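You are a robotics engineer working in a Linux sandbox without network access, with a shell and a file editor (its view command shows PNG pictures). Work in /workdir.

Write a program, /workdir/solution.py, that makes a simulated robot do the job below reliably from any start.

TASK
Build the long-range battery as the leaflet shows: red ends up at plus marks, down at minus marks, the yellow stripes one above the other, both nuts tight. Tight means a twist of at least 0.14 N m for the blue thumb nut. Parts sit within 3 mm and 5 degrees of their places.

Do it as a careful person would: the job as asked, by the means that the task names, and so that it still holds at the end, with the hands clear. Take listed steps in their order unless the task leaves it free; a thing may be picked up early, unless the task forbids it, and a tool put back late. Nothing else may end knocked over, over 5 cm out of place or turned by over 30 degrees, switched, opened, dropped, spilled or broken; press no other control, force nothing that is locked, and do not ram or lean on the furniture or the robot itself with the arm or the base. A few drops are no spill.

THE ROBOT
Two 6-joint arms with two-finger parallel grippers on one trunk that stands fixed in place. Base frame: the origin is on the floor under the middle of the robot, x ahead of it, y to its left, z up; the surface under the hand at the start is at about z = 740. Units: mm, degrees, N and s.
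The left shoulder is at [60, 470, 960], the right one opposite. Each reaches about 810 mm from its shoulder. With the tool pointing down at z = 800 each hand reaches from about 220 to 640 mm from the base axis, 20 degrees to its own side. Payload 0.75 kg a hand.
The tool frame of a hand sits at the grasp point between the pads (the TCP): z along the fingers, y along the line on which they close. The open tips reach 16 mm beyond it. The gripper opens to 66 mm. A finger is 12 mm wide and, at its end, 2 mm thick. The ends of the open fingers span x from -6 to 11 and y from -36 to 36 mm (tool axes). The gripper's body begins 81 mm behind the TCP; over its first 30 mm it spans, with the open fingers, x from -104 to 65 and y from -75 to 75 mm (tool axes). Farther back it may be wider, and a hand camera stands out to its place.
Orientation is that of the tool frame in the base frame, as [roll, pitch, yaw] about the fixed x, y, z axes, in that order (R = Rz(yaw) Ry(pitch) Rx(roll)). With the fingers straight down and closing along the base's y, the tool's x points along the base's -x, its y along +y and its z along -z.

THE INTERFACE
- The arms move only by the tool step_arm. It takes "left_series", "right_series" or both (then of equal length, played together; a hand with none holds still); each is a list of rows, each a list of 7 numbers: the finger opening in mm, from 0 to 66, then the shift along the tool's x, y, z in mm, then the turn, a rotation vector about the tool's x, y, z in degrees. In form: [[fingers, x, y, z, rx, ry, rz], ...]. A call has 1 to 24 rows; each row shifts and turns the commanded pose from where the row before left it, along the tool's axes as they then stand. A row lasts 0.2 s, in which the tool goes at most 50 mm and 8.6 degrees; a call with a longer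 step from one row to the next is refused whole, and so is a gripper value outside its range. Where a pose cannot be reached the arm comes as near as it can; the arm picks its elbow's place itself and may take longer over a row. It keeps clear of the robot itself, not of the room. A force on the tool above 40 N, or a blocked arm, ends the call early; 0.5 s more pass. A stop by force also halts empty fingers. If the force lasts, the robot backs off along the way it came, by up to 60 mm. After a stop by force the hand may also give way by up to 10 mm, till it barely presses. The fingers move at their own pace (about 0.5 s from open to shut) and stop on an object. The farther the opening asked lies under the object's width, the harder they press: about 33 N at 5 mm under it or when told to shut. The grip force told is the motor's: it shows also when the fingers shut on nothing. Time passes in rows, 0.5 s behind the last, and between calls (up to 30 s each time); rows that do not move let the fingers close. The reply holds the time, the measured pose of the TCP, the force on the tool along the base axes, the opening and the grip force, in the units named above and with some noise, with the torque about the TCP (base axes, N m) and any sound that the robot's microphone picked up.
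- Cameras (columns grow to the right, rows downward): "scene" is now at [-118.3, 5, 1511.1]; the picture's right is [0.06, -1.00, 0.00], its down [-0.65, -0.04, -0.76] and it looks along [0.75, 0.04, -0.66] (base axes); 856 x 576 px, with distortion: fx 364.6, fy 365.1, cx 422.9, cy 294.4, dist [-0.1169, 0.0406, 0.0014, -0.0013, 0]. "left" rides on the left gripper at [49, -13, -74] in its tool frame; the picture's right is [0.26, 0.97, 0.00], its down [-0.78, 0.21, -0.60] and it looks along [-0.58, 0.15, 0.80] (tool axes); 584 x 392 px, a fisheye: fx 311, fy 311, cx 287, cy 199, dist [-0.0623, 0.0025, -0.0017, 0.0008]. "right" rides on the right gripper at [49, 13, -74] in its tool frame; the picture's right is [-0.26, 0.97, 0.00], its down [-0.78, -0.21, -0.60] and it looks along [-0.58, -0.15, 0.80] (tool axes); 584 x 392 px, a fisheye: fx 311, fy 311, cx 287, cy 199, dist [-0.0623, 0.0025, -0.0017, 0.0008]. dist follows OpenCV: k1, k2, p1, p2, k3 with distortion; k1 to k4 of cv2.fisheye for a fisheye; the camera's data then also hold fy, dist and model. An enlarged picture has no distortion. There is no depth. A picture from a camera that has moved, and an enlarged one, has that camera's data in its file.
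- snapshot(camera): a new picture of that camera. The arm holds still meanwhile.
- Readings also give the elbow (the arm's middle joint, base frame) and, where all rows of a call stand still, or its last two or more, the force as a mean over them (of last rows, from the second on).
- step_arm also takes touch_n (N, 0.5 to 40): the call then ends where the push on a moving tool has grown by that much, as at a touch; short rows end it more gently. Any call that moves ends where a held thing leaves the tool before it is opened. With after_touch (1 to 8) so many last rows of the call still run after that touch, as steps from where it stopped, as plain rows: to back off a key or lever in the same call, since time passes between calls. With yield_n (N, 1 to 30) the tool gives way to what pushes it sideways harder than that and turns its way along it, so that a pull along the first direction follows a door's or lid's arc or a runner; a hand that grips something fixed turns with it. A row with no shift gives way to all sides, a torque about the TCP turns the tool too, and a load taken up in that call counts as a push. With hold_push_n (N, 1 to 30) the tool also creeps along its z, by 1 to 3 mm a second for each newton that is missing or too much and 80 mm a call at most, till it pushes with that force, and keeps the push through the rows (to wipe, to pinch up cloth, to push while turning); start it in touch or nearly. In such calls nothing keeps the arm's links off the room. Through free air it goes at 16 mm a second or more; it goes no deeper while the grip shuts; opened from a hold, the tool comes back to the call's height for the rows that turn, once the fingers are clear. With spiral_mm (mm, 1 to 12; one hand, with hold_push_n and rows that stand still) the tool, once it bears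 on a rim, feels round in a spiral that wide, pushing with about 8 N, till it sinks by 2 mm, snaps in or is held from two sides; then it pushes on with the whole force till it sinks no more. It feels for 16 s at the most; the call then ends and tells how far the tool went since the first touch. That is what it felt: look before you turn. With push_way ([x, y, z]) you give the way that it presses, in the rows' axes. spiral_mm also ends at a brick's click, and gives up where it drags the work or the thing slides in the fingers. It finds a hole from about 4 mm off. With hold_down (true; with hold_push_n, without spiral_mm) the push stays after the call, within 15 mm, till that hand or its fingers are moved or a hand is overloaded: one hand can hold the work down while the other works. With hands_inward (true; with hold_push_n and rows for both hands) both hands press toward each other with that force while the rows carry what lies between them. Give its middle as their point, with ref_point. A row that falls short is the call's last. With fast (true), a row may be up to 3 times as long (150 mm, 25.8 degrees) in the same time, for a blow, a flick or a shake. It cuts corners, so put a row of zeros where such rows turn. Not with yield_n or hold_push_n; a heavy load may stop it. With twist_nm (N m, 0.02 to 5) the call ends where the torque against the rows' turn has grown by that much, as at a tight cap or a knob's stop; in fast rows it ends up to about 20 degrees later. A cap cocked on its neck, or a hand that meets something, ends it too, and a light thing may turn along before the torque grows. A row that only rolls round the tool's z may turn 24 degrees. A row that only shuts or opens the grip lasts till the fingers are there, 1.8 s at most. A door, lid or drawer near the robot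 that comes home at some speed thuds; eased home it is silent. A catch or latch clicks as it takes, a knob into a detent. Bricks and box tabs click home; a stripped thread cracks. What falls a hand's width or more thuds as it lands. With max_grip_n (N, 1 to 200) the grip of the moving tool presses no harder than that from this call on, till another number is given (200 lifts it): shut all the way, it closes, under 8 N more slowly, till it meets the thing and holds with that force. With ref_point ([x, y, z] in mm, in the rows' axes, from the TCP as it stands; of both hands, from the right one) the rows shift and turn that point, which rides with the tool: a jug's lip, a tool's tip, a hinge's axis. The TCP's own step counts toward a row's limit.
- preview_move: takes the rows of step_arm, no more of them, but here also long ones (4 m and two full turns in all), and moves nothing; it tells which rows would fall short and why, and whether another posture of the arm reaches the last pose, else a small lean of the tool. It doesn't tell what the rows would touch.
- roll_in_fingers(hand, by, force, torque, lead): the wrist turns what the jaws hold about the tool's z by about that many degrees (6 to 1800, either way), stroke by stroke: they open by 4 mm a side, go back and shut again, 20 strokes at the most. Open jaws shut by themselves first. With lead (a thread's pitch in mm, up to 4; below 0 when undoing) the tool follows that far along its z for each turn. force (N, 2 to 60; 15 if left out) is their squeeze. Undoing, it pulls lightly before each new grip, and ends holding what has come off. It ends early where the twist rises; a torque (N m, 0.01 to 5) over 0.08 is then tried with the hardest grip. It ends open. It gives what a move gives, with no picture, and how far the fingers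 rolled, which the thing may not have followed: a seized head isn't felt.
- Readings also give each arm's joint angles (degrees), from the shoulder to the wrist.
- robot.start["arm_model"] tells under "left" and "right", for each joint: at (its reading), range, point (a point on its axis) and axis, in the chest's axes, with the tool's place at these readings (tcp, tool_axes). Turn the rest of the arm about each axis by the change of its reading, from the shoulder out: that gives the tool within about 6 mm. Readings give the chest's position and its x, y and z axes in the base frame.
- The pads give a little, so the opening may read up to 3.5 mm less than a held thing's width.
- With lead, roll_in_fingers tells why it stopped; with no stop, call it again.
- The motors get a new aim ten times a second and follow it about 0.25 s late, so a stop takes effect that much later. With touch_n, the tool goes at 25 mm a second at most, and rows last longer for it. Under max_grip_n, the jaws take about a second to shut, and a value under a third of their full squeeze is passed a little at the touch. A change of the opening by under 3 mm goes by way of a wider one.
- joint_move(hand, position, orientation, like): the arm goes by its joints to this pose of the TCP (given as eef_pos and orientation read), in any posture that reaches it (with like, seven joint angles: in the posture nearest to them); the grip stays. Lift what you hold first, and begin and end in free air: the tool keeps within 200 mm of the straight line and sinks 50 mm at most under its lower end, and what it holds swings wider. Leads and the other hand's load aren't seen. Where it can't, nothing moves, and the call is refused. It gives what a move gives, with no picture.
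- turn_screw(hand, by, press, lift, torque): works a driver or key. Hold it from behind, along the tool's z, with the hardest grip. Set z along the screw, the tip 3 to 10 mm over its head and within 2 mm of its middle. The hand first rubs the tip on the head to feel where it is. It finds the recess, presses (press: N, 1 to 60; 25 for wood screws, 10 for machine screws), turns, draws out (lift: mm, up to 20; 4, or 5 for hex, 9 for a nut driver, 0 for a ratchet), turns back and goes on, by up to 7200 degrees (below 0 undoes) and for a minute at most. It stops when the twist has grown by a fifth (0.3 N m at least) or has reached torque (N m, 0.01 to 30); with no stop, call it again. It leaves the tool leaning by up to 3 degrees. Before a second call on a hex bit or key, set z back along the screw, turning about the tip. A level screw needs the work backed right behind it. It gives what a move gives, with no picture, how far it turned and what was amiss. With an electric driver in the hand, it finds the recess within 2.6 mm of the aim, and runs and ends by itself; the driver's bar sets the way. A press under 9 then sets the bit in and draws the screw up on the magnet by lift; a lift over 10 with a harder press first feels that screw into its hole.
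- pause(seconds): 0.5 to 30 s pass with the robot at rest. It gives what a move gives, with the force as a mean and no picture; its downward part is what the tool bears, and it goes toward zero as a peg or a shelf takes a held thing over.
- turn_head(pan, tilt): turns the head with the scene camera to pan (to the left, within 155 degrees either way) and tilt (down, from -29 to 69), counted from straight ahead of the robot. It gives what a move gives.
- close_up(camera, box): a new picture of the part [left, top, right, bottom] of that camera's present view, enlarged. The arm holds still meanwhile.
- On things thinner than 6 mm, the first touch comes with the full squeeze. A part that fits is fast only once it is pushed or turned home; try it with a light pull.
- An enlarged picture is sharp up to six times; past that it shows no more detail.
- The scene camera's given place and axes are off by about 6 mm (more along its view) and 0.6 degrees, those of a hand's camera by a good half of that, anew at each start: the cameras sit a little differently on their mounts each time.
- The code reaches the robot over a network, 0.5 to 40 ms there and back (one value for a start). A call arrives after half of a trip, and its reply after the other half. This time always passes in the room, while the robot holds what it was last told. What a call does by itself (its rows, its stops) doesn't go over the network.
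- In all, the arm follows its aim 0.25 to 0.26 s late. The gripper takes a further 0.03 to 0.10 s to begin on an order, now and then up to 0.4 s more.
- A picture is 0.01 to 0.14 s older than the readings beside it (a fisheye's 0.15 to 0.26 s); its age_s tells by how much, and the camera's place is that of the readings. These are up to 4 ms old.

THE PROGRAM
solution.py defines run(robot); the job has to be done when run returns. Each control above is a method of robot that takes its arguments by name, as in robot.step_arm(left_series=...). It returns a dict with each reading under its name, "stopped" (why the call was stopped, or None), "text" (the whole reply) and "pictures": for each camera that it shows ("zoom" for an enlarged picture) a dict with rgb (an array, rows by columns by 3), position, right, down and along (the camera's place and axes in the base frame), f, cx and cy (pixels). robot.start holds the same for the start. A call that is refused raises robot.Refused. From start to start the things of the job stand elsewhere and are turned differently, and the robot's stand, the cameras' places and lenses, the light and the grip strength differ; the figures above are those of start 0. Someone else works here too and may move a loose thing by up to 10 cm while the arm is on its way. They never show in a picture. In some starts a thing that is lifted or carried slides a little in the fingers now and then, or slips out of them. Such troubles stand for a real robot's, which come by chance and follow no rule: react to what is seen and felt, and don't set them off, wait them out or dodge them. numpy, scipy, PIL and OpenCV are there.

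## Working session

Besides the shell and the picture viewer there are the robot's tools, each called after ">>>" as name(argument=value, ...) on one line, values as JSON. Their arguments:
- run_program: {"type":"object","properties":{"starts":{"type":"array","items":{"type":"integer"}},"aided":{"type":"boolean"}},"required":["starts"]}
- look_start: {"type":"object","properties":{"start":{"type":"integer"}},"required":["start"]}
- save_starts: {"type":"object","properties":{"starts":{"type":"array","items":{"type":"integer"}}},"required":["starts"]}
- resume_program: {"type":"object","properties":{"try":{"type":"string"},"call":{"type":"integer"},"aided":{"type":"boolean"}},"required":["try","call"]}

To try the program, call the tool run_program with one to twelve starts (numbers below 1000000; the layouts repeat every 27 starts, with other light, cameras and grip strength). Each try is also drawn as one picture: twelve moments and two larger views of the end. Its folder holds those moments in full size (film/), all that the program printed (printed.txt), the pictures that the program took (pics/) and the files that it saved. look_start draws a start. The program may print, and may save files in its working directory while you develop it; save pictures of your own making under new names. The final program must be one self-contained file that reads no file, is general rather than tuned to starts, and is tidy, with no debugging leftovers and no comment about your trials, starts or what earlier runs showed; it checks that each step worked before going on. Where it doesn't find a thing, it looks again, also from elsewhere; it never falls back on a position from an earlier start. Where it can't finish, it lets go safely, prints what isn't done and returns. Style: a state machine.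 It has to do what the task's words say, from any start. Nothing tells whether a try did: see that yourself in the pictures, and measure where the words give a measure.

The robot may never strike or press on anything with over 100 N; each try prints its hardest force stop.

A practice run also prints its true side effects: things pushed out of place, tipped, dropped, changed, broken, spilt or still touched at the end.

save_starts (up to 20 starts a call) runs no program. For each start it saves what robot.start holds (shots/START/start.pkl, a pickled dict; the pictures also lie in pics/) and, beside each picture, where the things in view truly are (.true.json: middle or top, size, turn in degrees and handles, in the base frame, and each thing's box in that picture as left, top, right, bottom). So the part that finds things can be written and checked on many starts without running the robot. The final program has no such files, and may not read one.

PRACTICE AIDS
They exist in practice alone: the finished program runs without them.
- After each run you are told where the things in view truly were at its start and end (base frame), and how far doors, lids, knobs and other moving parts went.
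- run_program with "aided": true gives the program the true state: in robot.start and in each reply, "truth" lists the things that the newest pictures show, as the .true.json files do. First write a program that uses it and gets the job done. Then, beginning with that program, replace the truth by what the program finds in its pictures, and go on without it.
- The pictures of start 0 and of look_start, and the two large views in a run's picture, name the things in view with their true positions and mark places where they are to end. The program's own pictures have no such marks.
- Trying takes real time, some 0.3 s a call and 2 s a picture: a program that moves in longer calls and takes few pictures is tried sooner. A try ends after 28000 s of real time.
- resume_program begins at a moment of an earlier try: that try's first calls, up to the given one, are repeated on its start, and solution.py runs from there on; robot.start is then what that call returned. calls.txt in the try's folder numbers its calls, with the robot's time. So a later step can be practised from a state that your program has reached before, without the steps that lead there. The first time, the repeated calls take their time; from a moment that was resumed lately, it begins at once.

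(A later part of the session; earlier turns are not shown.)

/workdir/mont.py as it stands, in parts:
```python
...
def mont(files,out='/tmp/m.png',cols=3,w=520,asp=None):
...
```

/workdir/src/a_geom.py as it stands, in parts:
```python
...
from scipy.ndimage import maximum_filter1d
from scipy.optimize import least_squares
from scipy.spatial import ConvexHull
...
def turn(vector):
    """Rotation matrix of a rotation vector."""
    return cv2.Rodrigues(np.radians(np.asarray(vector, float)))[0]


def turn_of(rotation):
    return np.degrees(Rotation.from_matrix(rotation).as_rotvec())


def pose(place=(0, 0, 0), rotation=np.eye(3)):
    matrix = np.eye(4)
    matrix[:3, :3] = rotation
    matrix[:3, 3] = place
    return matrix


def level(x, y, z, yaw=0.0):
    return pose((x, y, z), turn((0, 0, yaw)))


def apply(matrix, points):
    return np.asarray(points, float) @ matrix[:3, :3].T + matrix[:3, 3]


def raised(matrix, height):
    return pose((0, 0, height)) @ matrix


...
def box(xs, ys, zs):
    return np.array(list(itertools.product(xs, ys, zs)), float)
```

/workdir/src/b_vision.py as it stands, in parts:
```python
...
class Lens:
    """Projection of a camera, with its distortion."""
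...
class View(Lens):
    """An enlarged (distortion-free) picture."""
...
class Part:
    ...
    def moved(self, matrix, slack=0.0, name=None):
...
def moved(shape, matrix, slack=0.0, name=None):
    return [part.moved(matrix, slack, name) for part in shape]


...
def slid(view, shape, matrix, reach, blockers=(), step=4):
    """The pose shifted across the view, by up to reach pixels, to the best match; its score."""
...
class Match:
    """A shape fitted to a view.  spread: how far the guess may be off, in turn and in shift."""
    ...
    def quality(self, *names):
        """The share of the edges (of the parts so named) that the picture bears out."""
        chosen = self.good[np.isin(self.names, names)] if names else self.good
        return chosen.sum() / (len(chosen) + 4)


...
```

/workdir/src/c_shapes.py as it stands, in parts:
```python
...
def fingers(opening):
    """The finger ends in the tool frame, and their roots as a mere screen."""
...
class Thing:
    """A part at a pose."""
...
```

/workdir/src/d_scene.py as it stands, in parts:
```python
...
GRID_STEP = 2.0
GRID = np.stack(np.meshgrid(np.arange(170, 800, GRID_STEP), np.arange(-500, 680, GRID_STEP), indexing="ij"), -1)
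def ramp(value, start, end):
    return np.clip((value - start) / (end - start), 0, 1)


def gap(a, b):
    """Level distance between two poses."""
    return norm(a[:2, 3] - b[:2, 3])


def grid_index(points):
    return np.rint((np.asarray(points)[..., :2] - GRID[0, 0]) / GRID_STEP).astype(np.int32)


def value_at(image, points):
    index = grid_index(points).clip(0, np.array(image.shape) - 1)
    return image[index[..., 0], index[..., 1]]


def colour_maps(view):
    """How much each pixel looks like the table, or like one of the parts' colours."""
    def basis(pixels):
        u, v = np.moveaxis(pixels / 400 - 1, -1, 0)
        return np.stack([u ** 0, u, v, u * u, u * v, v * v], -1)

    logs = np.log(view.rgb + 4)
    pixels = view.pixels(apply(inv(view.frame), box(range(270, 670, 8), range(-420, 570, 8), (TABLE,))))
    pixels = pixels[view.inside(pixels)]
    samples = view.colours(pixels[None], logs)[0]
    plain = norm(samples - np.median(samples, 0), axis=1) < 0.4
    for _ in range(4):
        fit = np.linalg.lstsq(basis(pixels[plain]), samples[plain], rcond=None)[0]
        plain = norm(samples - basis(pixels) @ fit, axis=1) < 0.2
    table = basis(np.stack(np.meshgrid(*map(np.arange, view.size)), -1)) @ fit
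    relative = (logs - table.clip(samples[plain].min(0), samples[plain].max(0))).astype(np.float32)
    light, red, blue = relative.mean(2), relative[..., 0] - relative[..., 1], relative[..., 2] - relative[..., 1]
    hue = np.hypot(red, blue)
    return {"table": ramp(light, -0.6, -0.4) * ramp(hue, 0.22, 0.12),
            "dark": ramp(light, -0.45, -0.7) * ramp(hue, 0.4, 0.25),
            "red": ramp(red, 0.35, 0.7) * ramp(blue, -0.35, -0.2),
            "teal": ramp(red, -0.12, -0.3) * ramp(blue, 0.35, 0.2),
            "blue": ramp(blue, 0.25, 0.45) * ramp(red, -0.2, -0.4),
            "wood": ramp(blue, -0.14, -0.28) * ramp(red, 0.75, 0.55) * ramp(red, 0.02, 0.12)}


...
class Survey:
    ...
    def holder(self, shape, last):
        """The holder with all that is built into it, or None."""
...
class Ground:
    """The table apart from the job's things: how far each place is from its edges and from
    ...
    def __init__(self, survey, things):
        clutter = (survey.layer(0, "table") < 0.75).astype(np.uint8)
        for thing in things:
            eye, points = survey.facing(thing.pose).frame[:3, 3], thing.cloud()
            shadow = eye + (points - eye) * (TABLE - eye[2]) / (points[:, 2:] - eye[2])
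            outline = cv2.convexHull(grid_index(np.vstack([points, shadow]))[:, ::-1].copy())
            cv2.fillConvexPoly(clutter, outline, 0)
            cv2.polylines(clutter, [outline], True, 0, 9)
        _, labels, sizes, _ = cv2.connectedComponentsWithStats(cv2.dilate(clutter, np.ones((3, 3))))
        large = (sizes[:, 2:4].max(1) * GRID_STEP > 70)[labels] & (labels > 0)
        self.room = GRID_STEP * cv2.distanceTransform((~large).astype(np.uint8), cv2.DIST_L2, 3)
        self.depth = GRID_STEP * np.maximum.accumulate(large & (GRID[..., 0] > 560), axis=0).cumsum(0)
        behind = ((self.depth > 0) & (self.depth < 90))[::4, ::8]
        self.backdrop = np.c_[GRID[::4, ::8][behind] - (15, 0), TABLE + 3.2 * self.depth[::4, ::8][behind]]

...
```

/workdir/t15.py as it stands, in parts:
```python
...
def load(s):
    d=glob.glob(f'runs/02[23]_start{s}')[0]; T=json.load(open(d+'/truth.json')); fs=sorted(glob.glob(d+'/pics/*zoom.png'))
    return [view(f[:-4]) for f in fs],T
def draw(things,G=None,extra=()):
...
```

View /tmp/m.png

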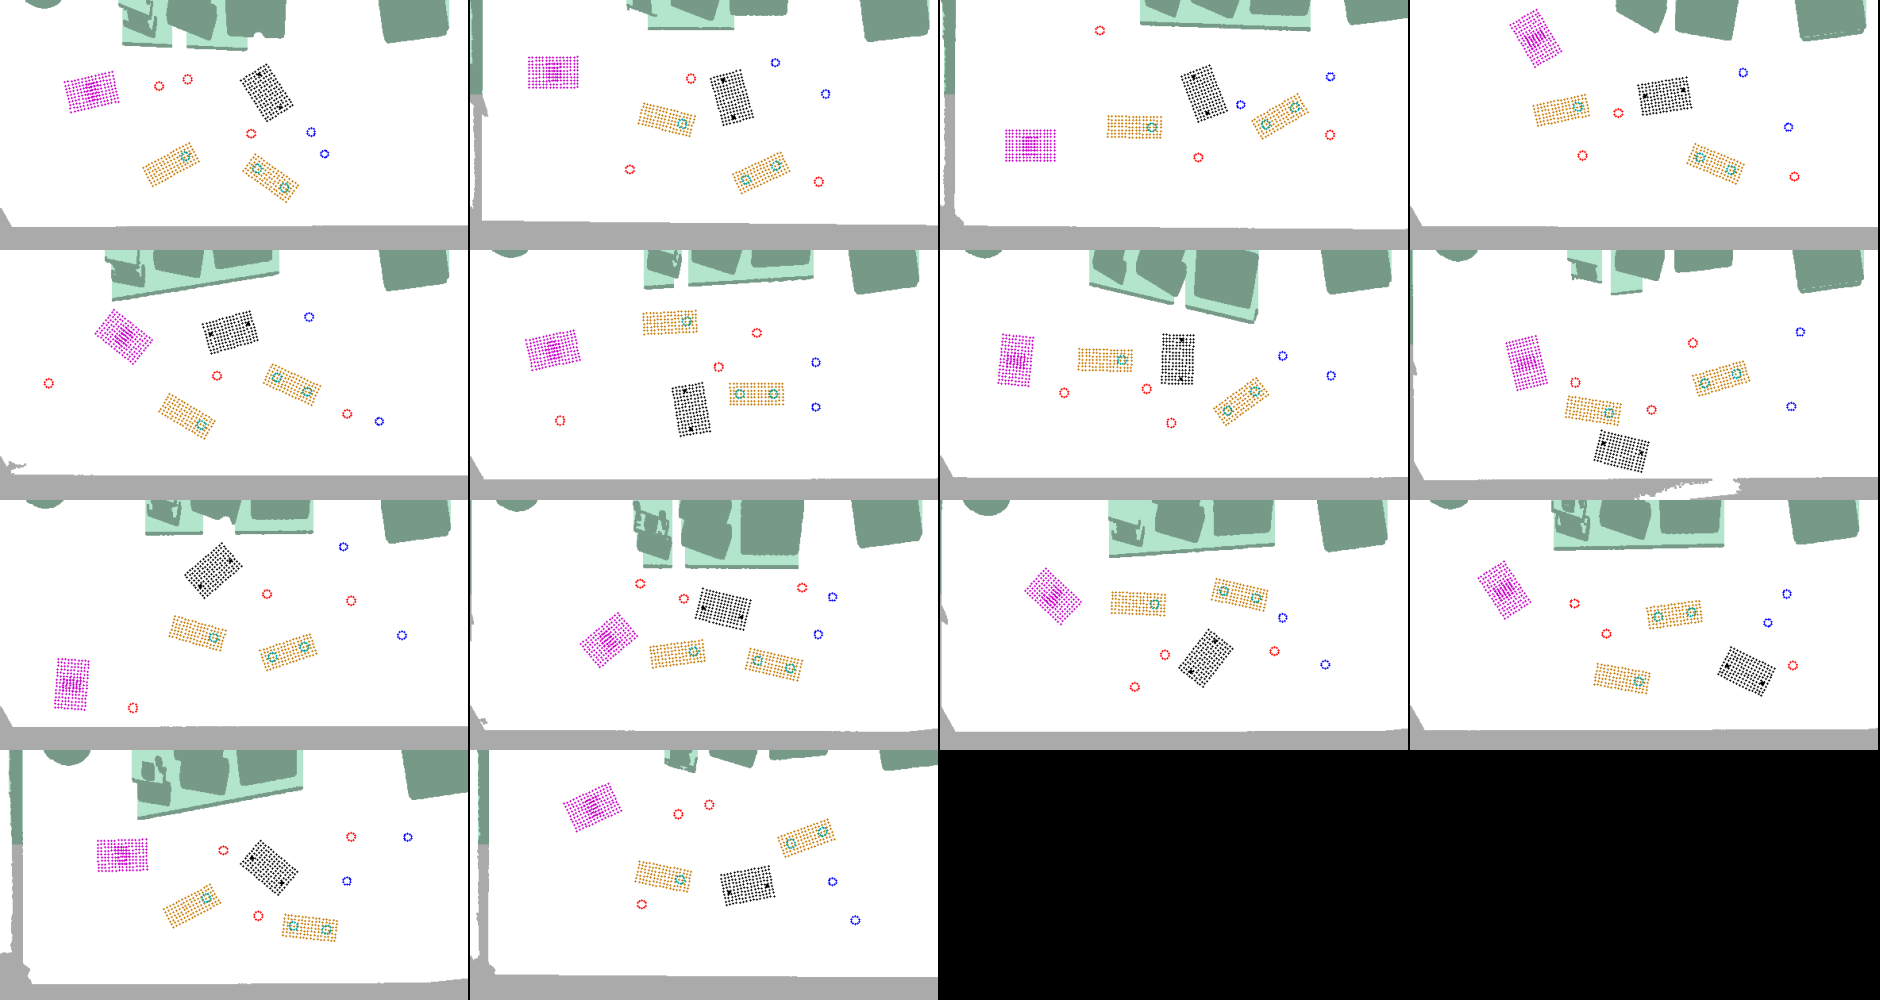

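```bash
cd /workdir && python3 - <<'E'
p='src/d_scene.py'; s=open(p).read()
s=s.replace('''    hue = np.hypot(red, blue)
    return {"table": ramp(light, -0.6, -0.4) * ramp(hue, 0.22, 0.12),''','''    hue, relief = np.hypot(red, blue), light - cv2.GaussianBlur(light, (0, 0), 3)
    return {"table": ramp(light, -0.6, -0.4) * ramp(hue, 0.22, 0.12) * ramp(relief, -0.1, -0.04),''')
s=s.replace('''        self.depth = GRID_STEP * np.maximum.accumulate(large & (GRID[..., 0] > 560), axis=0).cumsum(0)
''','''        back = np.maximum.accumulate(large & (GRID[..., 0] > 560), axis=0).astype(np.uint8)
        self.depth = GRID_STEP * cv2.morphologyEx(back, cv2.MORPH_CLOSE, np.ones((1, 41))).cumsum(0)
''')
open(p,'w').write(s)
E
cat > src/e_arm.py <<'E'


# ---------------------------------------------------------------- one arm

JOINT_LOW = np.array([-170, -80, 22, -100, 14, -168])
JOINT_HIGH = np.array([170, 69, 150, 100, 122, 168])
FRICTION = np.array([0.32, 0.68, 0.42, 0.2, 0.12, 0.22])
SAG = np.array([0, 0.12, 0.12, 0.45, 0.5, 0])
ERROR_SPREAD = np.array([1, 1, 1, 3, 3, 3, 12, 12, 4, 0.4, 0.4])


class Trouble(Exception):
    """A step did not work out; the job goes on from a fresh look."""


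class Link:
    """Calls the robot and keeps its newest readings."""

    def __init__(self, robot):
        self.robot, self.readings = robot, dict(robot.start)

    def call(self, name, **arguments):
        try:
            reply = getattr(self.robot, name)(**arguments)
        except self.robot.Refused as refusal:
            raise Trouble(f"{name} was refused: {refusal}") from None
        self.readings.update(reply)
        return reply

    def close_up(self, camera, corners):
        return View(self.call("close_up", camera=camera, box=[int(v) for v in corners])["pictures"]["zoom"])


class Arm:
    """Kinematics and motion.  Joints: heading, shoulder, elbow, roll, pitch and spin.

    The readings come from the motors; `error` (joint offsets, shift and tilt of the shoulder)
    turns them into the true pose.  The soft joints stop short of their command by FRICTION
    and sag under the hand's weight.
    """

    def __init__(self, link, side):
        self.link, self.side = link, side
        start = link.robot.start
        model = start["arm_model"][side]
        points = np.vstack([model["point"], model["tcp"]])[[1, 3, 5, 7]]
        self.shoulder = points[0] + start["chest position"]
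        self.lengths = norm(np.diff(points, axis=0), axis=1)
        self.lens = Lens(start["pictures"][side])
        self.mount = inv(self.reading()) @ self.lens.frame
        self.error, self.calibrated_at = np.zeros(11), None
        self.bias = np.zeros(6)
        self.breakaway = {way: np.array([0.5, 0, 0.65]) for way in (-1, 1)}
        self.command = self.centre = self.joints
        self.opening = self.read("grip_width")

    def read(self, name):
        return self.link.readings[f"{self.side}_{name}"]

    def reading(self):
        rotation = Rotation.from_euler("xyz", self.read("orientation"), degrees=True)
        return pose(self.read("eef_pos"), rotation.as_matrix())

    def chain(self, joints):
        upper = turn((0, 0, joints[0])) @ turn((0, joints[1], 0))
        fore = upper @ turn((0, joints[2], 0))
        hand = fore @ turn((0, 0, joints[3])) @ turn((0, joints[4], 0)) @ turn((0, 0, joints[5]))
        return pose(self.shoulder + self.lengths @ np.array([upper[:, 2], fore[:, 2], hand[:, 2]]), hand)

    def angles(self, tools):
        """Inverse of chain, for one pose or many; beyond the reach the elbow comes out straight."""
        a, b, c = self.lengths
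        x, y, z = (tools[..., :3, 3] - c * tools[..., :3, 2] - self.shoulder).T
        elbow = np.arccos(np.clip((x * x + y * y + z * z - a * a - b * b) / (2 * a * b), -1, 1))
        shoulder = np.arctan2(np.hypot(x, y), z) - np.arctan2(b * np.sin(elbow), a + b * np.cos(elbow))
        heading = np.arctan2(y, x)
        hand = Rotation.from_euler("zy", -np.array([heading, shoulder + elbow]).T).as_matrix() @ tools[..., :3, :3]
        wrist = [np.arctan2(hand[..., 1, 2], hand[..., 0, 2]), np.arccos(np.clip(hand[..., 2, 2], -1, 1)),
                 np.arctan2(hand[..., 2, 1], -hand[..., 2, 0])]
        return np.degrees([heading, shoulder, elbow, *wrist]).T

    def base(self):
        return pose(self.shoulder + self.error[6:9], turn((*self.error[9:], 0))) @ pose(-self.shoulder)

    def true(self, joints):
        return self.base() @ self.chain(joints + self.error[:6])

    def solve(self, tools):
        return self.angles(inv(self.base()) @ tools) - self.error[:6]

    @property
    def joints(self):
        return self.angles(self.reading())

    @property
    def tool(self):
        return self.true(self.joints)

    def heading(self, place):
        return np.degrees(np.arctan2(*(place[:2, 3] - self.shoulder[:2])[::-1]))

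    def within_reach(self, tool):
        """That pose, drawn toward the shoulder as far as the elbow needs."""
        while self.solve(tool)[2] < JOINT_LOW[2]:
            tool = pose(-3 * turn((0, 0, self.heading(tool)))[:, 0]) @ tool
        return tool

    def jacobian(self, joints, point):
        """How far a point of the tool goes for a degree of each joint."""
        places = np.array([apply(self.true(joints + step), point) for step in np.eye(7, 6) * 0.01])
        return (places[:6] - places[6]).T / 0.01

    def balance(self, joints):
        """The command that pushes no joint away from these angles."""
        return joints + self.bias + SAG * self.jacobian(joints, (0, 0, -100))[2]

    def calibrate(self, sightings, place):
        """Sets `error` from joint angles and the poses, in the tool frame, of a thing at that place."""
        def misfit(error):
            self.error = error
            offs = [inv(place) @ self.true(joints) @ seen for joints, seen in sightings]
            return np.concatenate([error / ERROR_SPREAD]
                                  + [np.r_[turn_of(off[:3, :3]) / 0.15, off[:3, 3] / 0.4] for off in offs])

        self.error = least_squares(misfit, self.error).x

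    def jump(self, tool):
        """A move by the joints through free air, after which the command is known exactly."""
        command = self.balance(self.solve(tool))
        target = self.chain(command)
        reply = self.link.call(
            "joint_move", hand=self.side, position=target[:3, 3].tolist(), like=self.read("joint angles"),
            orientation=Rotation.from_matrix(target[:3, :3]).as_euler("xyz", degrees=True).tolist())
        self.command = self.centre = command
        self.heed(reply)

    def heed(self, reply):
        """Tells whether a move ran to its end.  Only a rising torque may end one without trouble."""
        if reply["stopped"]:
            self.command, self.centre = self.joints, self.balance(self.joints)
            if "torque grew" not in reply["stopped"]:
                raise Trouble(reply["stopped"])
        return not reply["stopped"]

    def send(self, steps, **options):
        rows = [[float(self.opening), *map(float, step)] for step in steps]
        return all(self.heed(self.link.call("step_arm", **{self.side + "_series": rows[first:first + 24]}, **options))
                   for first in range(0, len(rows), 24))

    def play(self, commands):
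        """Sends joint commands as rows, split where a step would be too long."""
        rows = []
        for command in commands:
            for count in itertools.count(int(np.abs(command - self.command).max() / 8) + 1):
                poses = [self.chain(joints) for joints in np.linspace(self.command, command, count + 1)]
                steps = [inv(a) @ b for a, b in zip(poses, poses[1:])]
                steps = np.array([np.r_[step[:3, 3], turn_of(step[:3, :3])] for step in steps])
                if (norm(steps.reshape(-1, 2, 3), axis=2) < (36, 8.3)).all():
                    break
            rows.extend(steps)
            self.command = command
        self.send(rows)

    def spin(self, angle, step=23.0, **options):
        """Turns the last joint to that angle; tells whether it got there."""
        change = angle - self.command[5]
        count = int(abs(change) / step) + 1
        self.command, self.centre = np.r_[self.command[:5], angle], np.r_[self.centre[:5], angle]
        return self.send([(0, 0, 0, 0, 0, change / count)] * count, **options)

    def follow(self, path, free=True):
        """Goes through joint waypoints, leading each joint by its friction."""
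        commands, way = [], np.zeros(6)
        start = anchor = self.joints
        for joints in path:
            moving = np.abs(joints - anchor) > 0.15
            way, anchor = np.where(moving, np.sign(joints - anchor), way), np.where(moving, joints, anchor)
            commands.append(self.balance(joints) + FRICTION * way)
        self.centre = self.balance(path[-1])
        self.play(commands + commands[-1:])
        if free and path[-1][2] > 45:
            lag = (np.abs(self.joints - start) > 1) * np.clip(path[-1] - self.joints, -0.6, 0.6)
            self.bias = np.clip(self.bias + 0.2 * lag, -0.6, 0.6)

    def move(self, *tools, step=32.0, free=True):
        """Takes the TCP along straight lines through these poses."""
        path = [self.joints]
        for tool in tools:
            first, last = path[-1], self.solve(self.within_reach(tool))
            start, end = self.true(first), self.true(last)
            count = int(max(norm(end[:3, 3] - start[:3, 3]) / step, np.abs(last - first).max() / 6.5)) + 1
            for share in np.arange(1, count + 1) / count:
                joints = first + share * (last - first)
                between = pose(start[:3, 3] + share * (end - start)[:3, 3], self.true(joints)[:3, :3])
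                exact = self.solve(between)
                path.append(exact if np.abs(exact - joints).max() < 45 and exact[2] > 15 else joints)
        self.follow(path[1:], free)

    def lift(self, height, **options):
        self.move(raised(self.tool, height), **options)

    def hold(self, change=(0, 0, 0)):
        """The command that keeps the wrist as it is and pushes the first three joints by so much."""
        return np.r_[self.balance(self.joints)[:3] + change, self.centre[3:]]

    def lower(self, change):
        """Turns the shoulder alone."""
        lead = FRICTION[1] * np.sign(change)
        self.play([self.hold((0, lead + share * change, 0)) for share in (0.3, 0.6, 0.85, 1, 1)])

    def aim(self, tip, goal, tolerance=0.55):
        """Trims the heading and the elbow by short pulses, till the shoulder alone would lower
        the tip onto the goal.  Returns the miss that it found at first."""
        def needs():
            speeds = self.jacobian(self.joints, tip)[:, :3]
            need = np.linalg.solve(speeds, goal - apply(self.tool, tip))
            return need, np.abs(need) * norm(speeds - np.outer(speeds[:, 1], speeds[2] / speeds[2, 1]), axis=0)

        need, miss = needs()
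        first = norm(miss)
        for _ in range(12):
            if not 0.2 < need[1] < 1.3:
                self.lower(need[1] - 0.65)
                need, miss = needs()
                continue
            if norm(miss) < tolerance:
                break
            way, wanted = np.where(miss > 0.6 * tolerance, np.sign(need), 0), np.minimum(np.abs(need), 0.7)
            kick = way * (np.where(way > 0, self.breakaway[1], self.breakaway[-1]) + 1.15 * wanted)
            self.play([self.hold(share * kick) for share in (0, 1, 0.3)])
            before, (need, miss) = need, needs()
            gone = (before - need) * way
            short = np.where(gone < 0.3 * wanted, np.maximum(wanted, 0.1), wanted - gone)
            for side, values in self.breakaway.items():
                values[:] = np.clip(values + (way == side) * np.clip(0.7 * short, -0.15, 0.15), 0.25, 1.3)
        return first

    def dip(self, tip, z):
        """Lowers the tip to a height by the shoulder alone; tells how far it stays above it."""
        self.lower((z - apply(self.tool, tip)[2]) / self.jacobian(self.joints, tip)[2, 1])
        return apply(self.tool, tip)[2] - z

    def grip(self, opening):
        self.opening = opening
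        self.send(np.zeros((3, 6)))
        return self.read("grip_width")

    def picture(self, points):
        """An enlarged picture from the hand's camera that shows these points."""
        pixels = self.lens.pixels(apply(inv(self.tool @ self.mount), points))
        centre = (pixels.min(0) + pixels.max(0)) / 2
        half = np.clip(np.ptp(pixels, axis=0).max() / 2 + 12, 90, 170) * np.array([1, 0.25])
        centre = np.clip(centre, half, self.lens.size - half)
        return self.link.close_up(self.side, np.r_[centre - half, centre + half])

    def locate(self, view, shape, guesses, spread, search=0.0, blockers=()):
        """The best fit of a shape in a picture just taken; `found` is its pose on the bench."""
        camera, matches = self.tool @ self.mount, []
        screens = moved(fingers(self.read("grip_width")), inv(self.mount)) + moved(blockers, inv(camera))
        for guess in guesses:
            guess = inv(camera) @ guess
            if search:
                guess = slid(view, shape, guess, min(170, search * view.focal[0] / guess[2, 3]), screens)[0]
            matches.append(Match(view, shape, guess, spread, 24 if spread[0] > 2 else 12, screens))
        match = max(matches, key=Match.merit)
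        match.found = camera @ match.pose
        return match

    def find_camera(self):
        """Sets the camera's mount by where it sees the fingers."""
        shape = fingers(self.read("grip_width"))
        view = self.picture(apply(self.tool, box((0, 8), (-36, 36), (10,))))
        match = Match(view, shape, slid(view, shape, inv(self.mount), 80)[0], (0.5, 0.5, 0.5, 4, 4, 4))
        if match.quality() > 0.35:
            self.mount = inv(match.pose)
        return match.quality() > 0.35
E
cat > src/f_plan.py <<'E'


# ---------------------------------------------------------------- planning

BARRED, REGRASP = 1000.0, 14.0
SPINS = np.array([level(0, 0, 0, yaw) for yaw in range(0, 360, 15)])


def clearance(tools, solids, points):
    """For each pose of the tool, how far its solids stay from the points."""
    if len(tools):
        points = points[norm(points - tools[:, :3, 3].mean(0), axis=1) < 230]
    if not len(tools) or not len(points):
        return np.full(len(tools), 99.0)
    planes = np.vstack([part.planes for part in solids]).astype(np.float32)
    starts = np.cumsum([0] + [len(part.planes) for part in solids[:-1]])
    depths = (planes @ inv(tools).astype(np.float32)) @ np.c_[points, np.ones(len(points))].T.astype(np.float32)
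    return np.min([part.max(1).min(1) for part in np.split(depths, starts[1:], axis=1)], axis=0)


class Move:
    """One carry: an arm takes a thing, turned as `source`, with a grasp, and puts it at `target`."""

    def __init__(self, cost, arm, kind, grasp, source, target, place):
        self.cost, self.arm, self.kind, self.grasp = cost, arm, kind, grasp
        self.source, self.target, self.place = source, target, place


def cheapest(moves):
    return min(moves, key=lambda move: move.cost)


class Planner:
    """Chooses arms, grasps and free spots by the strain on the joints and the room round the hand.

    After a failure, `shuffle` adds chance to the costs, so that another way gets its turn.
    """

    def __init__(self, arms, ground, shuffle=0.0):
        self.arms, self.ground, self.shuffle = arms, ground, shuffle
        self.random, self.hands = np.random.default_rng(int(100 * shuffle)), {}

    def costs(self, arm, tools, opening, others, fine=False):
        """What each of these poses of the tool costs; fine work wants a well bent elbow."""
        if opening not in self.hands:
            self.hands[opening] = fingers(opening) + HAND_BODY
        solids, joints = self.hands[opening], arm.solve(tools)
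        elbow, roll, pitch, spin = joints[:, 2:].T
        lean = np.degrees(np.arccos(np.clip(-tools[:, 2, 2], -1, 1)))
        cost = ((ramp(elbow, 50, 22) * (7 if fine else 3.5)) ** 2 + (roll / 35) ** 2 + (lean / 28) ** 2
                + (2.5 * ramp(pitch, 32, 14)) ** 2 + (spin / 150) ** 2 + self.shuffle * self.random.random(len(tools)))
        corners = np.vstack([part.points for part in solids])
        heights = tools[:, 2, :3] @ corners.T + tools[:, 2, 3:] - TABLE
        able = ((joints > JOINT_LOW) & (joints < JOINT_HIGH)).all(1) & (heights.min(1) > 0)
        cloud = np.vstack([np.zeros((0, 3))] + [thing.cloud() for thing in others])
        room = np.minimum(clearance(tools[able], solids, cloud), heights[able][:, corners[:, 2] < 0].min(1))
        cost[able] += (np.maximum((11 if fine else 16) - room, 0) / 2.2) ** 2 + BARRED * (room < 1.5)
        cost[able] += (4 * ramp(clearance(tools[able], solids, self.ground.backdrop), 30, 0)) ** 2
        return np.where(able, cost, 2 * BARRED)

    def options(self, kind, grasps, at, others, fine=False):
        """For each arm and grasp, the least cost of holding a part there, and how it is then turned."""
        turned = at @ SPINS if kind.round else at[None]
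        tools = (turned[:, None] @ grasps).reshape(-1, 4, 4)
        opening = kind.openings[fine]
        cost = np.array([self.costs(arm, tools, opening, others, fine) for arm in self.arms])
        if kind is NUT and fine:
            cost += BARRED * (tools[:, 2, 2] > -0.997)
        if kind is LID:
            cost += 4 * np.tile(np.abs(grasps[:, 1, 1]), len(turned))
        if kind is HOLDER:
            cost += 3 * np.tile(np.abs(grasps[:, 1, 1]), len(turned)) ** 2
        cost = cost.reshape(len(self.arms), len(turned), -1)
        return cost.min(1), turned[cost.argmin(1)]

    def join(self, kind, grasps, taking, leaving, place=None):
        total = taking[0] + leaving[0]
        best = np.unravel_index(total.argmin(), total.shape)
        return Move(total[best], self.arms[best[0]], kind, grasps[best[1]], taking[1][best], leaving[1][best], place)

    def crowding(self, kind, spots, others):
        """The cost of standing a part on each of these spots of the table."""
        feet = kind.cloud[:, :2][cv2.convexHull(kind.cloud[:, :2].astype(np.float32), returnPoints=False).ravel()]
        feet = np.vstack([np.linspace(feet, np.roll(feet, 1, axis=0), 6).reshape(-1, 2), (0, 0)])
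        feet = feet @ spots[:, :2, :2].transpose(0, 2, 1) + spots[:, None, :2, 3]
        free = np.ones(GRID.shape[:2], np.uint8)
        for thing in others:
            cv2.fillConvexPoly(free, cv2.convexHull(grid_index(thing.cloud())[:, ::-1].copy()), 0)
        apart = GRID_STEP * value_at(cv2.distanceTransform(free, cv2.DIST_L2, 3), feet).min(1)
        edge = value_at(self.ground.room, feet).min(1)
        return (4 * ramp(apart, 60, 16)) ** 2 + (4 * ramp(edge, 55, 16)) ** 2 + BARRED * (np.minimum(apart, edge) < 16)

    def spots(self, kind, others):
        """Free spots near the robot where a part can be stood and taken anew, with their costs."""
        yaws = (0,) if kind.round else range(0, 180, 30)
        spots = np.array([level(x, y, TABLE, yaw) for x in range(300, 560, 50) for y in range(-350, 401, 50)
                          for yaw in yaws])
        return [(spot, cost) for spot, cost in zip(spots, self.crowding(kind, spots, others)) if cost < 10]

    def by_way_of_table(self, kind, grasps, taking, source, leavings, others):
        """The best first leg to a spot from which the part can be built in."""
        legs = []
        for spot, cost in self.spots(kind, others):
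            there = self.options(kind, grasps, spot, others)
            leg = self.join(kind, grasps, taking, there)
            if leg.cost < BARRED:
                again = [there if grasps is kind.grasps else self.options(kind, kind.grasps, spot, others)]
                again += [] if kind.round else [self.options(kind, kind.grasps, spot @ SPINS[12], others)]
                onward = min(self.join(kind, kind.grasps, a, b).cost for a in again[:1] for b in leavings)
                leg.cost += REGRASP + cost + onward + gap(source, spot) / 200
                legs.append(leg)
        return legs

    def direct(self, things, parts, places, holder):
        """For each part and place, the move that builds it straight in; and the options behind them."""
        kind = parts[0].kind
        takings = [self.options(kind, kind.grasps, part.pose, [t for t in things if t is not part]) for part in parts]
        others = [thing for thing in things if thing is not parts[0] or len(parts) > 1]
        leavings = [self.options(kind, kind.grasps, holder @ place, others, True) for place in places]
        moves = [[self.join(kind, kind.grasps, taking, leaving, place) for leaving, place in zip(leavings, places)]
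                 for taking in takings]
        return moves, takings, leavings

    @staticmethod
    def share_out(moves):
        """The moves that give each part its own place at the least cost in all."""
        cap = BARRED if moves[0][0].kind is RED_DOWN else 3 * REGRASP
        pairs = zip(*linear_sum_assignment(np.minimum([[move.cost for move in row] for row in moves], cap)))
        return [(part, moves[part][place]) for part, place in pairs]

    def next_move(self, things, parts, places, holder):
        moves, takings, leavings = self.direct(things, parts, places, holder)
        index, move = min(self.share_out(moves), key=lambda pair: pair[1].cost)
        part = parts[index]
        if move.cost < REGRASP + 6 or part.kind is RED_DOWN:
            return move
        others = [thing for thing in things if thing is not part]
        return cheapest(moves[index] + self.by_way_of_table(part.kind, part.kind.grasps, takings[index], part.pose,
                                                            leavings, others))

    def work_spot(self, things, holder, rider):
        """The move that takes the holder to where the rest of the job is easiest, or None."""
        others = [thing for thing in things if thing is not holder and thing not in rider]
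        spots = np.array([level(x, y, TABLE, yaw) for yaw in range(0, 180, 15)
                          for x in range(270, 480, 10) for y in range(-200, 201, 10)])
        crowding = self.crowding(HOLDER, spots, others)
        reach = np.array([norm(spots[:, :2, 3] - arm.shoulder[:2], axis=1) for arm in self.arms])
        rough = crowding + (np.maximum(reach[1] - 490, 0) / 25) ** 2 + (np.maximum(reach[0] - 560, 0) / 30) ** 2
        rough = np.minimum(rough, crowding + 2 * REGRASP + (np.maximum(reach[0] - 490, 0) / 25) ** 2
                           + (np.maximum(reach[1] - 560, 0) / 30) ** 2)
        taking = self.options(HOLDER, HOLDER.grasps, holder.pose, others + rider)
        staying = self.outlook(others, holder.pose) + 10 * ramp(value_at(self.ground.room, holder.pose[:3, 3]), 70, 40)
        moves = []
        for group in np.split(np.arange(len(spots)), 12):
            for _ in range(2):
                index = group[rough[group].argmin()]
                group = group[norm(spots[group, :2, 3] - spots[index, :2, 3], axis=1) > 45]
                for spot in (spots[index], spots[index] @ SPINS[12]) if rough[index] < BARRED else ():
                    move = self.join(HOLDER, HOLDER.grasps, taking, self.options(HOLDER, HOLDER.grasps, spot, others))
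                    if move.cost < BARRED:
                        move.cost += REGRASP + crowding[index] + self.outlook(others, spot)
                        moves.append(move)
        return cheapest(moves) if moves and cheapest(moves).cost < staying else None

    def outlook(self, loose, spot):
        """What it would cost to build the battery with the holder on that spot."""
        things, total = loose + [Thing(HOLDER, spot)], 0.0
        for kind, places in building_order():
            parts = [thing for thing in things if thing.kind is kind]
            if parts:
                moves, _, leavings = self.direct(things, parts, places, spot)
                detour = np.inf if kind is RED_DOWN else 1.5 * REGRASP + max(each[0].min() for each in leavings)
                total += sum(min(move.cost, detour) for _, move in self.share_out(moves))
            things = [thing for thing in things if thing not in parts] + [Thing(kind, spot @ at) for at in places]
        return total


def building_order(plus=((-25, 22), (25, 22), (0, -22))):
    """The leaflet's steps: each sort of part with its places in the holder."""
    return [(RED_UP, [level(*socket, SOCKET_FLOOR) for socket in SOCKETS if socket in plus]),
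            (RED_DOWN, [level(*socket, SOCKET_FLOOR) for socket in SOCKETS if socket not in plus]),
            (LID, [level(0, 0, CELL_TOP)]), (NUT, [level(*stud, LID_TOP) for stud in STUDS])]
E
sed -i 's/from scipy.optimize import least_squares/from scipy.optimize import least_squares, linear_sum_assignment/' src/a_geom.py
python3 t15.py | cut -c1-40
cat > t17.py <<'E'
from t15 import *
KINDS={k.name:k for k in (RED_UP,RED_DOWN,LID,NUT,HOLDER,RACK)}
class R: start=pickle.load(open('shots/5/start.pkl','rb'))
link=Link(R); arms=[Arm(link,s) for s in ('left','right')]
LAY=pickle.load(open('layouts.pkl','rb'))
def layout(s):
    G=Ground.__new__(Ground); G.__dict__.update(LAY[s][1]); return [Thing(KINDS[n],p) for n,p in LAY[s][0]],G
def desc(m):
    a,b=m.arm.solve(m.source@m.grasp),m.arm.solve(m.target@m.grasp); lean=np.degrees(np.arccos(-(m.target@m.grasp)[2,2].clip(-1,1)))
    return f'{m.kind.name[:6]}:{m.arm.side[0]}{"" if m.place is not None else "*"} c{m.cost:.0f} l{lean:.0f} e{a[2]:.0f}/{b[2]:.0f}'
def simulate(th,G):
    t0=time.time(); P=Planner(arms,G); H=th[0]; m=P.work_spot(th,H,[]); o=[]; extra=[]; th0=list(th)
    if m: o.append(desc(m)); H=Thing(HOLDER,m.target); th=[H]+th[1:]; extra.append(H)
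    t1=time.time()
    for kind,places in building_order():
        built=[]
        for n in range(8):
            if not places: break
            parts=[t for t in th if t.kind is kind and t not in built]; m=P.next_move(th,parts,places,H.pose); o.append(desc(m))
            part=min(parts,key=lambda t:gap(t.pose,m.source)); new=Thing(kind,m.target); th=[t for t in th if t is not part]+[new]
            if m.place is not None: built.append(new); places=[p for p in places if p is not m.place]
            else: extra.append(new)
    return f'{t1-t0:.0f}s+{time.time()-t1:.0f}s '+' | '.join(o),draw(th0,G,extra)
if __name__=='__main__':
    ims=[]
    for s in map(int,sys.argv[1:]):
        o,im=simulate(*layout(s)); print(s,o,flush=True); ims.append(im)
    mont(ims,cols=4,w=470)
E
python3 t17.py 0 1 2 3 4 5 6 7 8 9 10 11 12 13
```

```text
0 [2, 1, 3, 3, 2] 1.0 [np.float64(0.0)] 
1 [2, 1, 3, 3, 2] -0.0 [np.float64(-0.0)
2 [2, 1, 3, 3, 2] -0.0 [np.float64(-0.0)
3 [2, 1, 3, 3, 2] 0.0 [np.float64(-0.0)]
4 [2, 1, 3, 3, 2] -0.0 [np.float64(0.0)]
5 [2, 1, 3, 3, 2] 0.0 [np.float64(-0.0)]
6 [2, 1, 3, 3, 2] 0.0 [np.float64(-0.0)]
7 [2, 1, 3, 3, 2] -0.0 [np.float64(1.0)]
8 [2, 1, 3, 3, 2] 1.0 [np.float64(1.0)] 
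9 [2, 1, 3, 3, 2] -0.0 [np.float64(-0.0)
10 [2, 1, 3, 3, 2] 0.0 [np.float64(0.0)]
11 [2, 1, 3, 3, 2] -0.0 [np.float64(1.0)
12 [2, 1, 3, 3, 2] 1.0 [np.float64(-0.0)
13 [2, 1, 3, 3, 2] -0.0 [np.float64(-1.0
0 5s+1s holder:l* c111 l36 e42/72 | red-up:l c0 l8 e57/98 | red-up:l c1 l8 e45/100 | red-up:l c2 l15 e47/99 | red-do:l c2 l0 e88/95 | red-do:l c2 l0 e51/90 | red-do:l c2 l8 e50/86 | lid:l c1 l5 e71/93 | nut:r* c91 l36 e68/51 | nut:l* c28 l8 e59/64 | nut:l c12 l0 e54/99 | nut:r* c91 l36 e56/51 | nut:l* c28 l8 e59/64 | nut:l c12 l0 e54/83
1 3s+0s holder:l* c103 l22 e43/73 | red-up:l c0 l0 e104/88 | red-up:l c3 l29 e51/59 | red-up:r c4 l29 e76/48 | red-do:l c2 l0 e53/92 | red-do:l c3 l8 e53/89 | red-do:l c8 l22 e37/89 | lid:l c0 l5 e53/86 | nut:r c1012 l22 e73/50 | nut:l c2012 l0 e0/88
2 4s+1s holder:l* c100 l29 e48/54 | red-up:r c0 l0 e87/62 | red-up:l c0 l8 e56/66 | red-up:l c8 l43 e46/60 | red-do:l c1 l0 e56/64 | red-do:r c1 l0 e53/70 | red-do:r c1 l0 e54/54 | lid:l c1 l5 e108/54 | nut:r* c29 l22 e55/74 | nut:r c12 l0 e88/71 | nut:r* c39 l8 e53/76 | nut:r c25 l0 e67/36
3 5s+1s holder:l* c96 l22 e46/95 | red-up:r c0 l0 e109/54 | red-up:l c0 l0 e92/67 | red-up:l c0 l8 e58/76 | red-do:r c1 l0 e79/62 | red-do:l c1 l0 e61/60 | red-do:r c2 l8 e63/55 | lid:l c2000 l5 e0/59 | nut:r c12 l0 e80/64 | nut:r* c83 l43 e61/54 | nut:l c26 l0 e54/75
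4 4s+0s holder:l* c72 l22 e47/86 | red-up:l c0 l0 e93/60 | red-up:r c0 l0 e89/55 | red-up:l c0 l0 e52/55 | red-do:r c2 l0 e54/59 | red-do:l c2 l0 e90/67 | red-do:r c4 l22 e53/73 | lid:l c2 l15 e75/69 | nut:r c12 l0 e106/64 | nut:l c2012 l0 e0/64
5 6s+0s holder:l* c58 l0 e64/60 | red-up:l c0 l0 e117/54 | red-up:l c1 l15 e45/57 | red-up:r c6 l36 e44/59 | red-do:r c2 l8 e64/79 | red-do:r c4 l15 e48/72 | red-do:l c9 l29 e47/63 | lid:l c1 l15 e53/50 | nut:r c12 l0 e86/82 | nut:r c12 l0 e56/53
6 6s+0s holder:l* c60 l8 e47/62 | red-up:l c0 l0 e67/57 | red-up:l c0 l8 e105/52 | red-up:l c0 l8 e82/49 | red-do:r c1 l0 e52/74 | red-do:l c1 l0 e58/49 | red-do:r c3 l0 e59/74 | lid:l c2 l15 e78/53 | nut:r c12 l0 e83/56 | nut:r c12 l0 e49/84
7 6s+0s holder:l* c52 l0 e86/52 | red-up:l c0 l8 e69/51 | red-up:l c1 l15 e96/53 | red-up:r c5 l29 e40/50 | red-do:l c2 l8 e93/48 | red-do:r c2 l0 e53/72 | red-do:r c3 l8 e50/66 | lid:l c2 l15 e87/48 | nut:r c12 l0 e99/82 | nut:r c13 l0 e46/49
8 3s+0s holder:l* c85 l15 e43/82 | red-up:l c0 l0 e130/62 | red-up:r c0 l0 e46/74 | red-up:l c6 l36 e43/57 | red-do:r c2 l0 e55/67 | red-do:r c2 l8 e49/61 | red-do:l c3 l0 e63/53 | lid:l c2 l5 e126/52 | nut:r c12 l0 e92/78 | nut:l c2012 l0 e0/67
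9 5s+0s holder:l* c70 l15 e46/82 | red-up:l c1 l15 e49/72 | red-up:r c3 l22 e56/80 | red-up:l c5 l29 e76/54 | red-do:r c1 l0 e78/62 | red-do:r c2 l0 e52/63 | red-do:l c2 l0 e66/63 | lid:l c1 l5 e92/54 | nut:r c12 l0 e74/74 | nut:r c19 l0 e50/40
10 4s+0s holder:l* c55 l0 e59/48 | red-up:r c0 l0 e76/70 | red-up:l c0 l8 e76/51 | red-up:l c0 l0 e99/50 | red-do:l c4 l8 e46/50 | red-do:r c5 l15 e47/76 | red-do:r c11 l29 e38/56 | lid:l c2 l15 e49/57 | nut:r c12 l0 e104/69 | nut:r c12 l0 e59/50
11 5s+0s holder:r* c54 l0 e101/59 | red-up:r c0 l0 e103/67 | red-up:l c0 l8 e70/53 | red-up:l c1 l15 e86/56 | red-do:l c2 l0 e79/48 | red-do:l c5 l15 e45/50 | red-do:r c8 l22 e45/77 | lid:l c1 l15 e74/49 | nut:r c12 l0 e70/69 | nut:r c12 l0 e53/58
12 5s+0s holder:l* c76 l22 e46/87 | red-up:l c0 l0 e49/56 | red-up:r c1 l8 e45/67 | red-up:l c1 l15 e49/77 | red-do:r c1 l0 e87/66 | red-do:l c1 l0 e73/66 | red-do:r c2 l8 e75/74 | lid:l c2 l15 e89/68 | nut:r c12 l0 e71/77 | nut:r c15 l0 e57/43
13 4s+0s holder:r* c74 l8 e52/63 | red-up:l c0 l8 e99/54 | red-up:l c3 l29 e45/64 | red-up:r c2000 l0 e0/64 | red-do:l c3 l0 e59/48 | red-do:r c3 l8 e40/74 | red-do:r c5 l15 e45/61 | lid:l c1 l15 e44/53 | nut:r c12 l0 e78/73 | nut:r c12 l0 e108/53
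```

View /tmp/m.png

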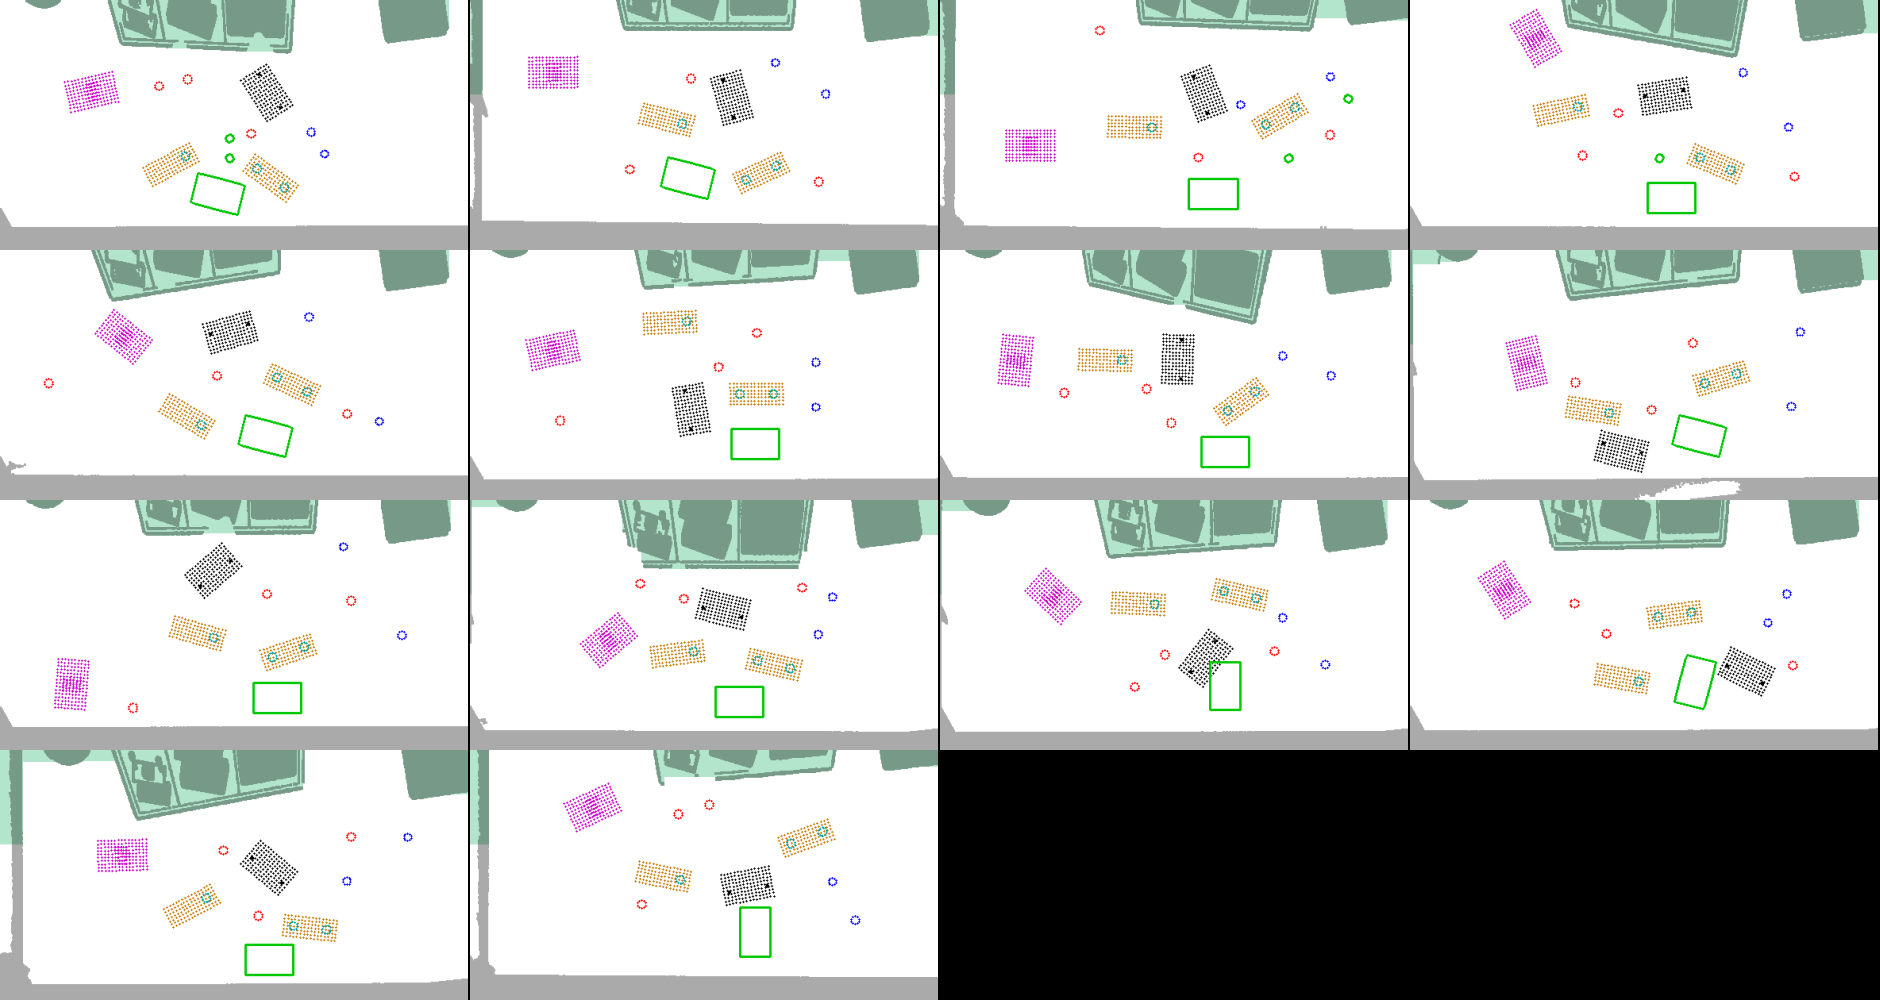

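```bash
cd /workdir && python3 - <<'E'
from t17 import *
for a in arms: print(a.joints, a.read('joint angles'), R.start['arm_model'][a.side]['range'])
L=pickle.load(open('runs/013_start5/log.pkl','rb'))
for n,name,kw,d,t in L[::25]:
    if 'left_eef_pos' in d: link.readings.update(d); print(arms[0].joints,d['left_joint angles'])
E
```

```text
[-59.79  22.1   61.59  -0.01  97.47 -59.68] [59.8, 10.9, 0.0, 72.8, 0.1, 97.5, 59.7] [[-175.0, 175.0], [-104.0, 70.0], [0.0, 0.0], [2.0, 178.0], [-175.0, 175.0], [-105.0, 126.0], [-175.0, 175.0]]
[51.54 25.89 64.94 -0.01 90.31 51.43] [51.5, 14.7, 0.0, 76.1, 0.0, 90.4, 51.4] [[-175.0, 175.0], [-104.0, 70.0], [0.0, 0.0], [2.0, 178.0], [-175.0, 175.0], [-105.0, 126.0], [-175.0, 175.0]]
[  2.    -7.44 117.33   0.1   70.01   1.96] [-2.0, -18.6, 0.0, 128.5, -0.1, 70.1, -2.0]
[-57.27  65.57  47.1    3.87  30.39   1.25] [57.3, 54.4, 0.0, 58.2, -3.9, 30.5, -1.3]
[-44.94  62.1   27.22   4.06  78.42   1.59] [44.9, 50.9, 0.0, 38.4, -4.0, 78.5, -1.7]
[-47.64  40.44  83.01  16.41  46.26 -37.9 ] [47.6, 29.2, 0.0, 94.3, -16.4, 46.2, 37.8]
[-49.31  47.9   56.47   3.75  77.71 -55.53] [49.3, 36.7, 0.0, 67.6, -3.7, 77.8, 55.5]
[-50.79  41.51  86.43  20.66  43.82 -59.69] [50.8, 30.3, 0.0, 97.6, -20.5, 43.9, 59.5]
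```

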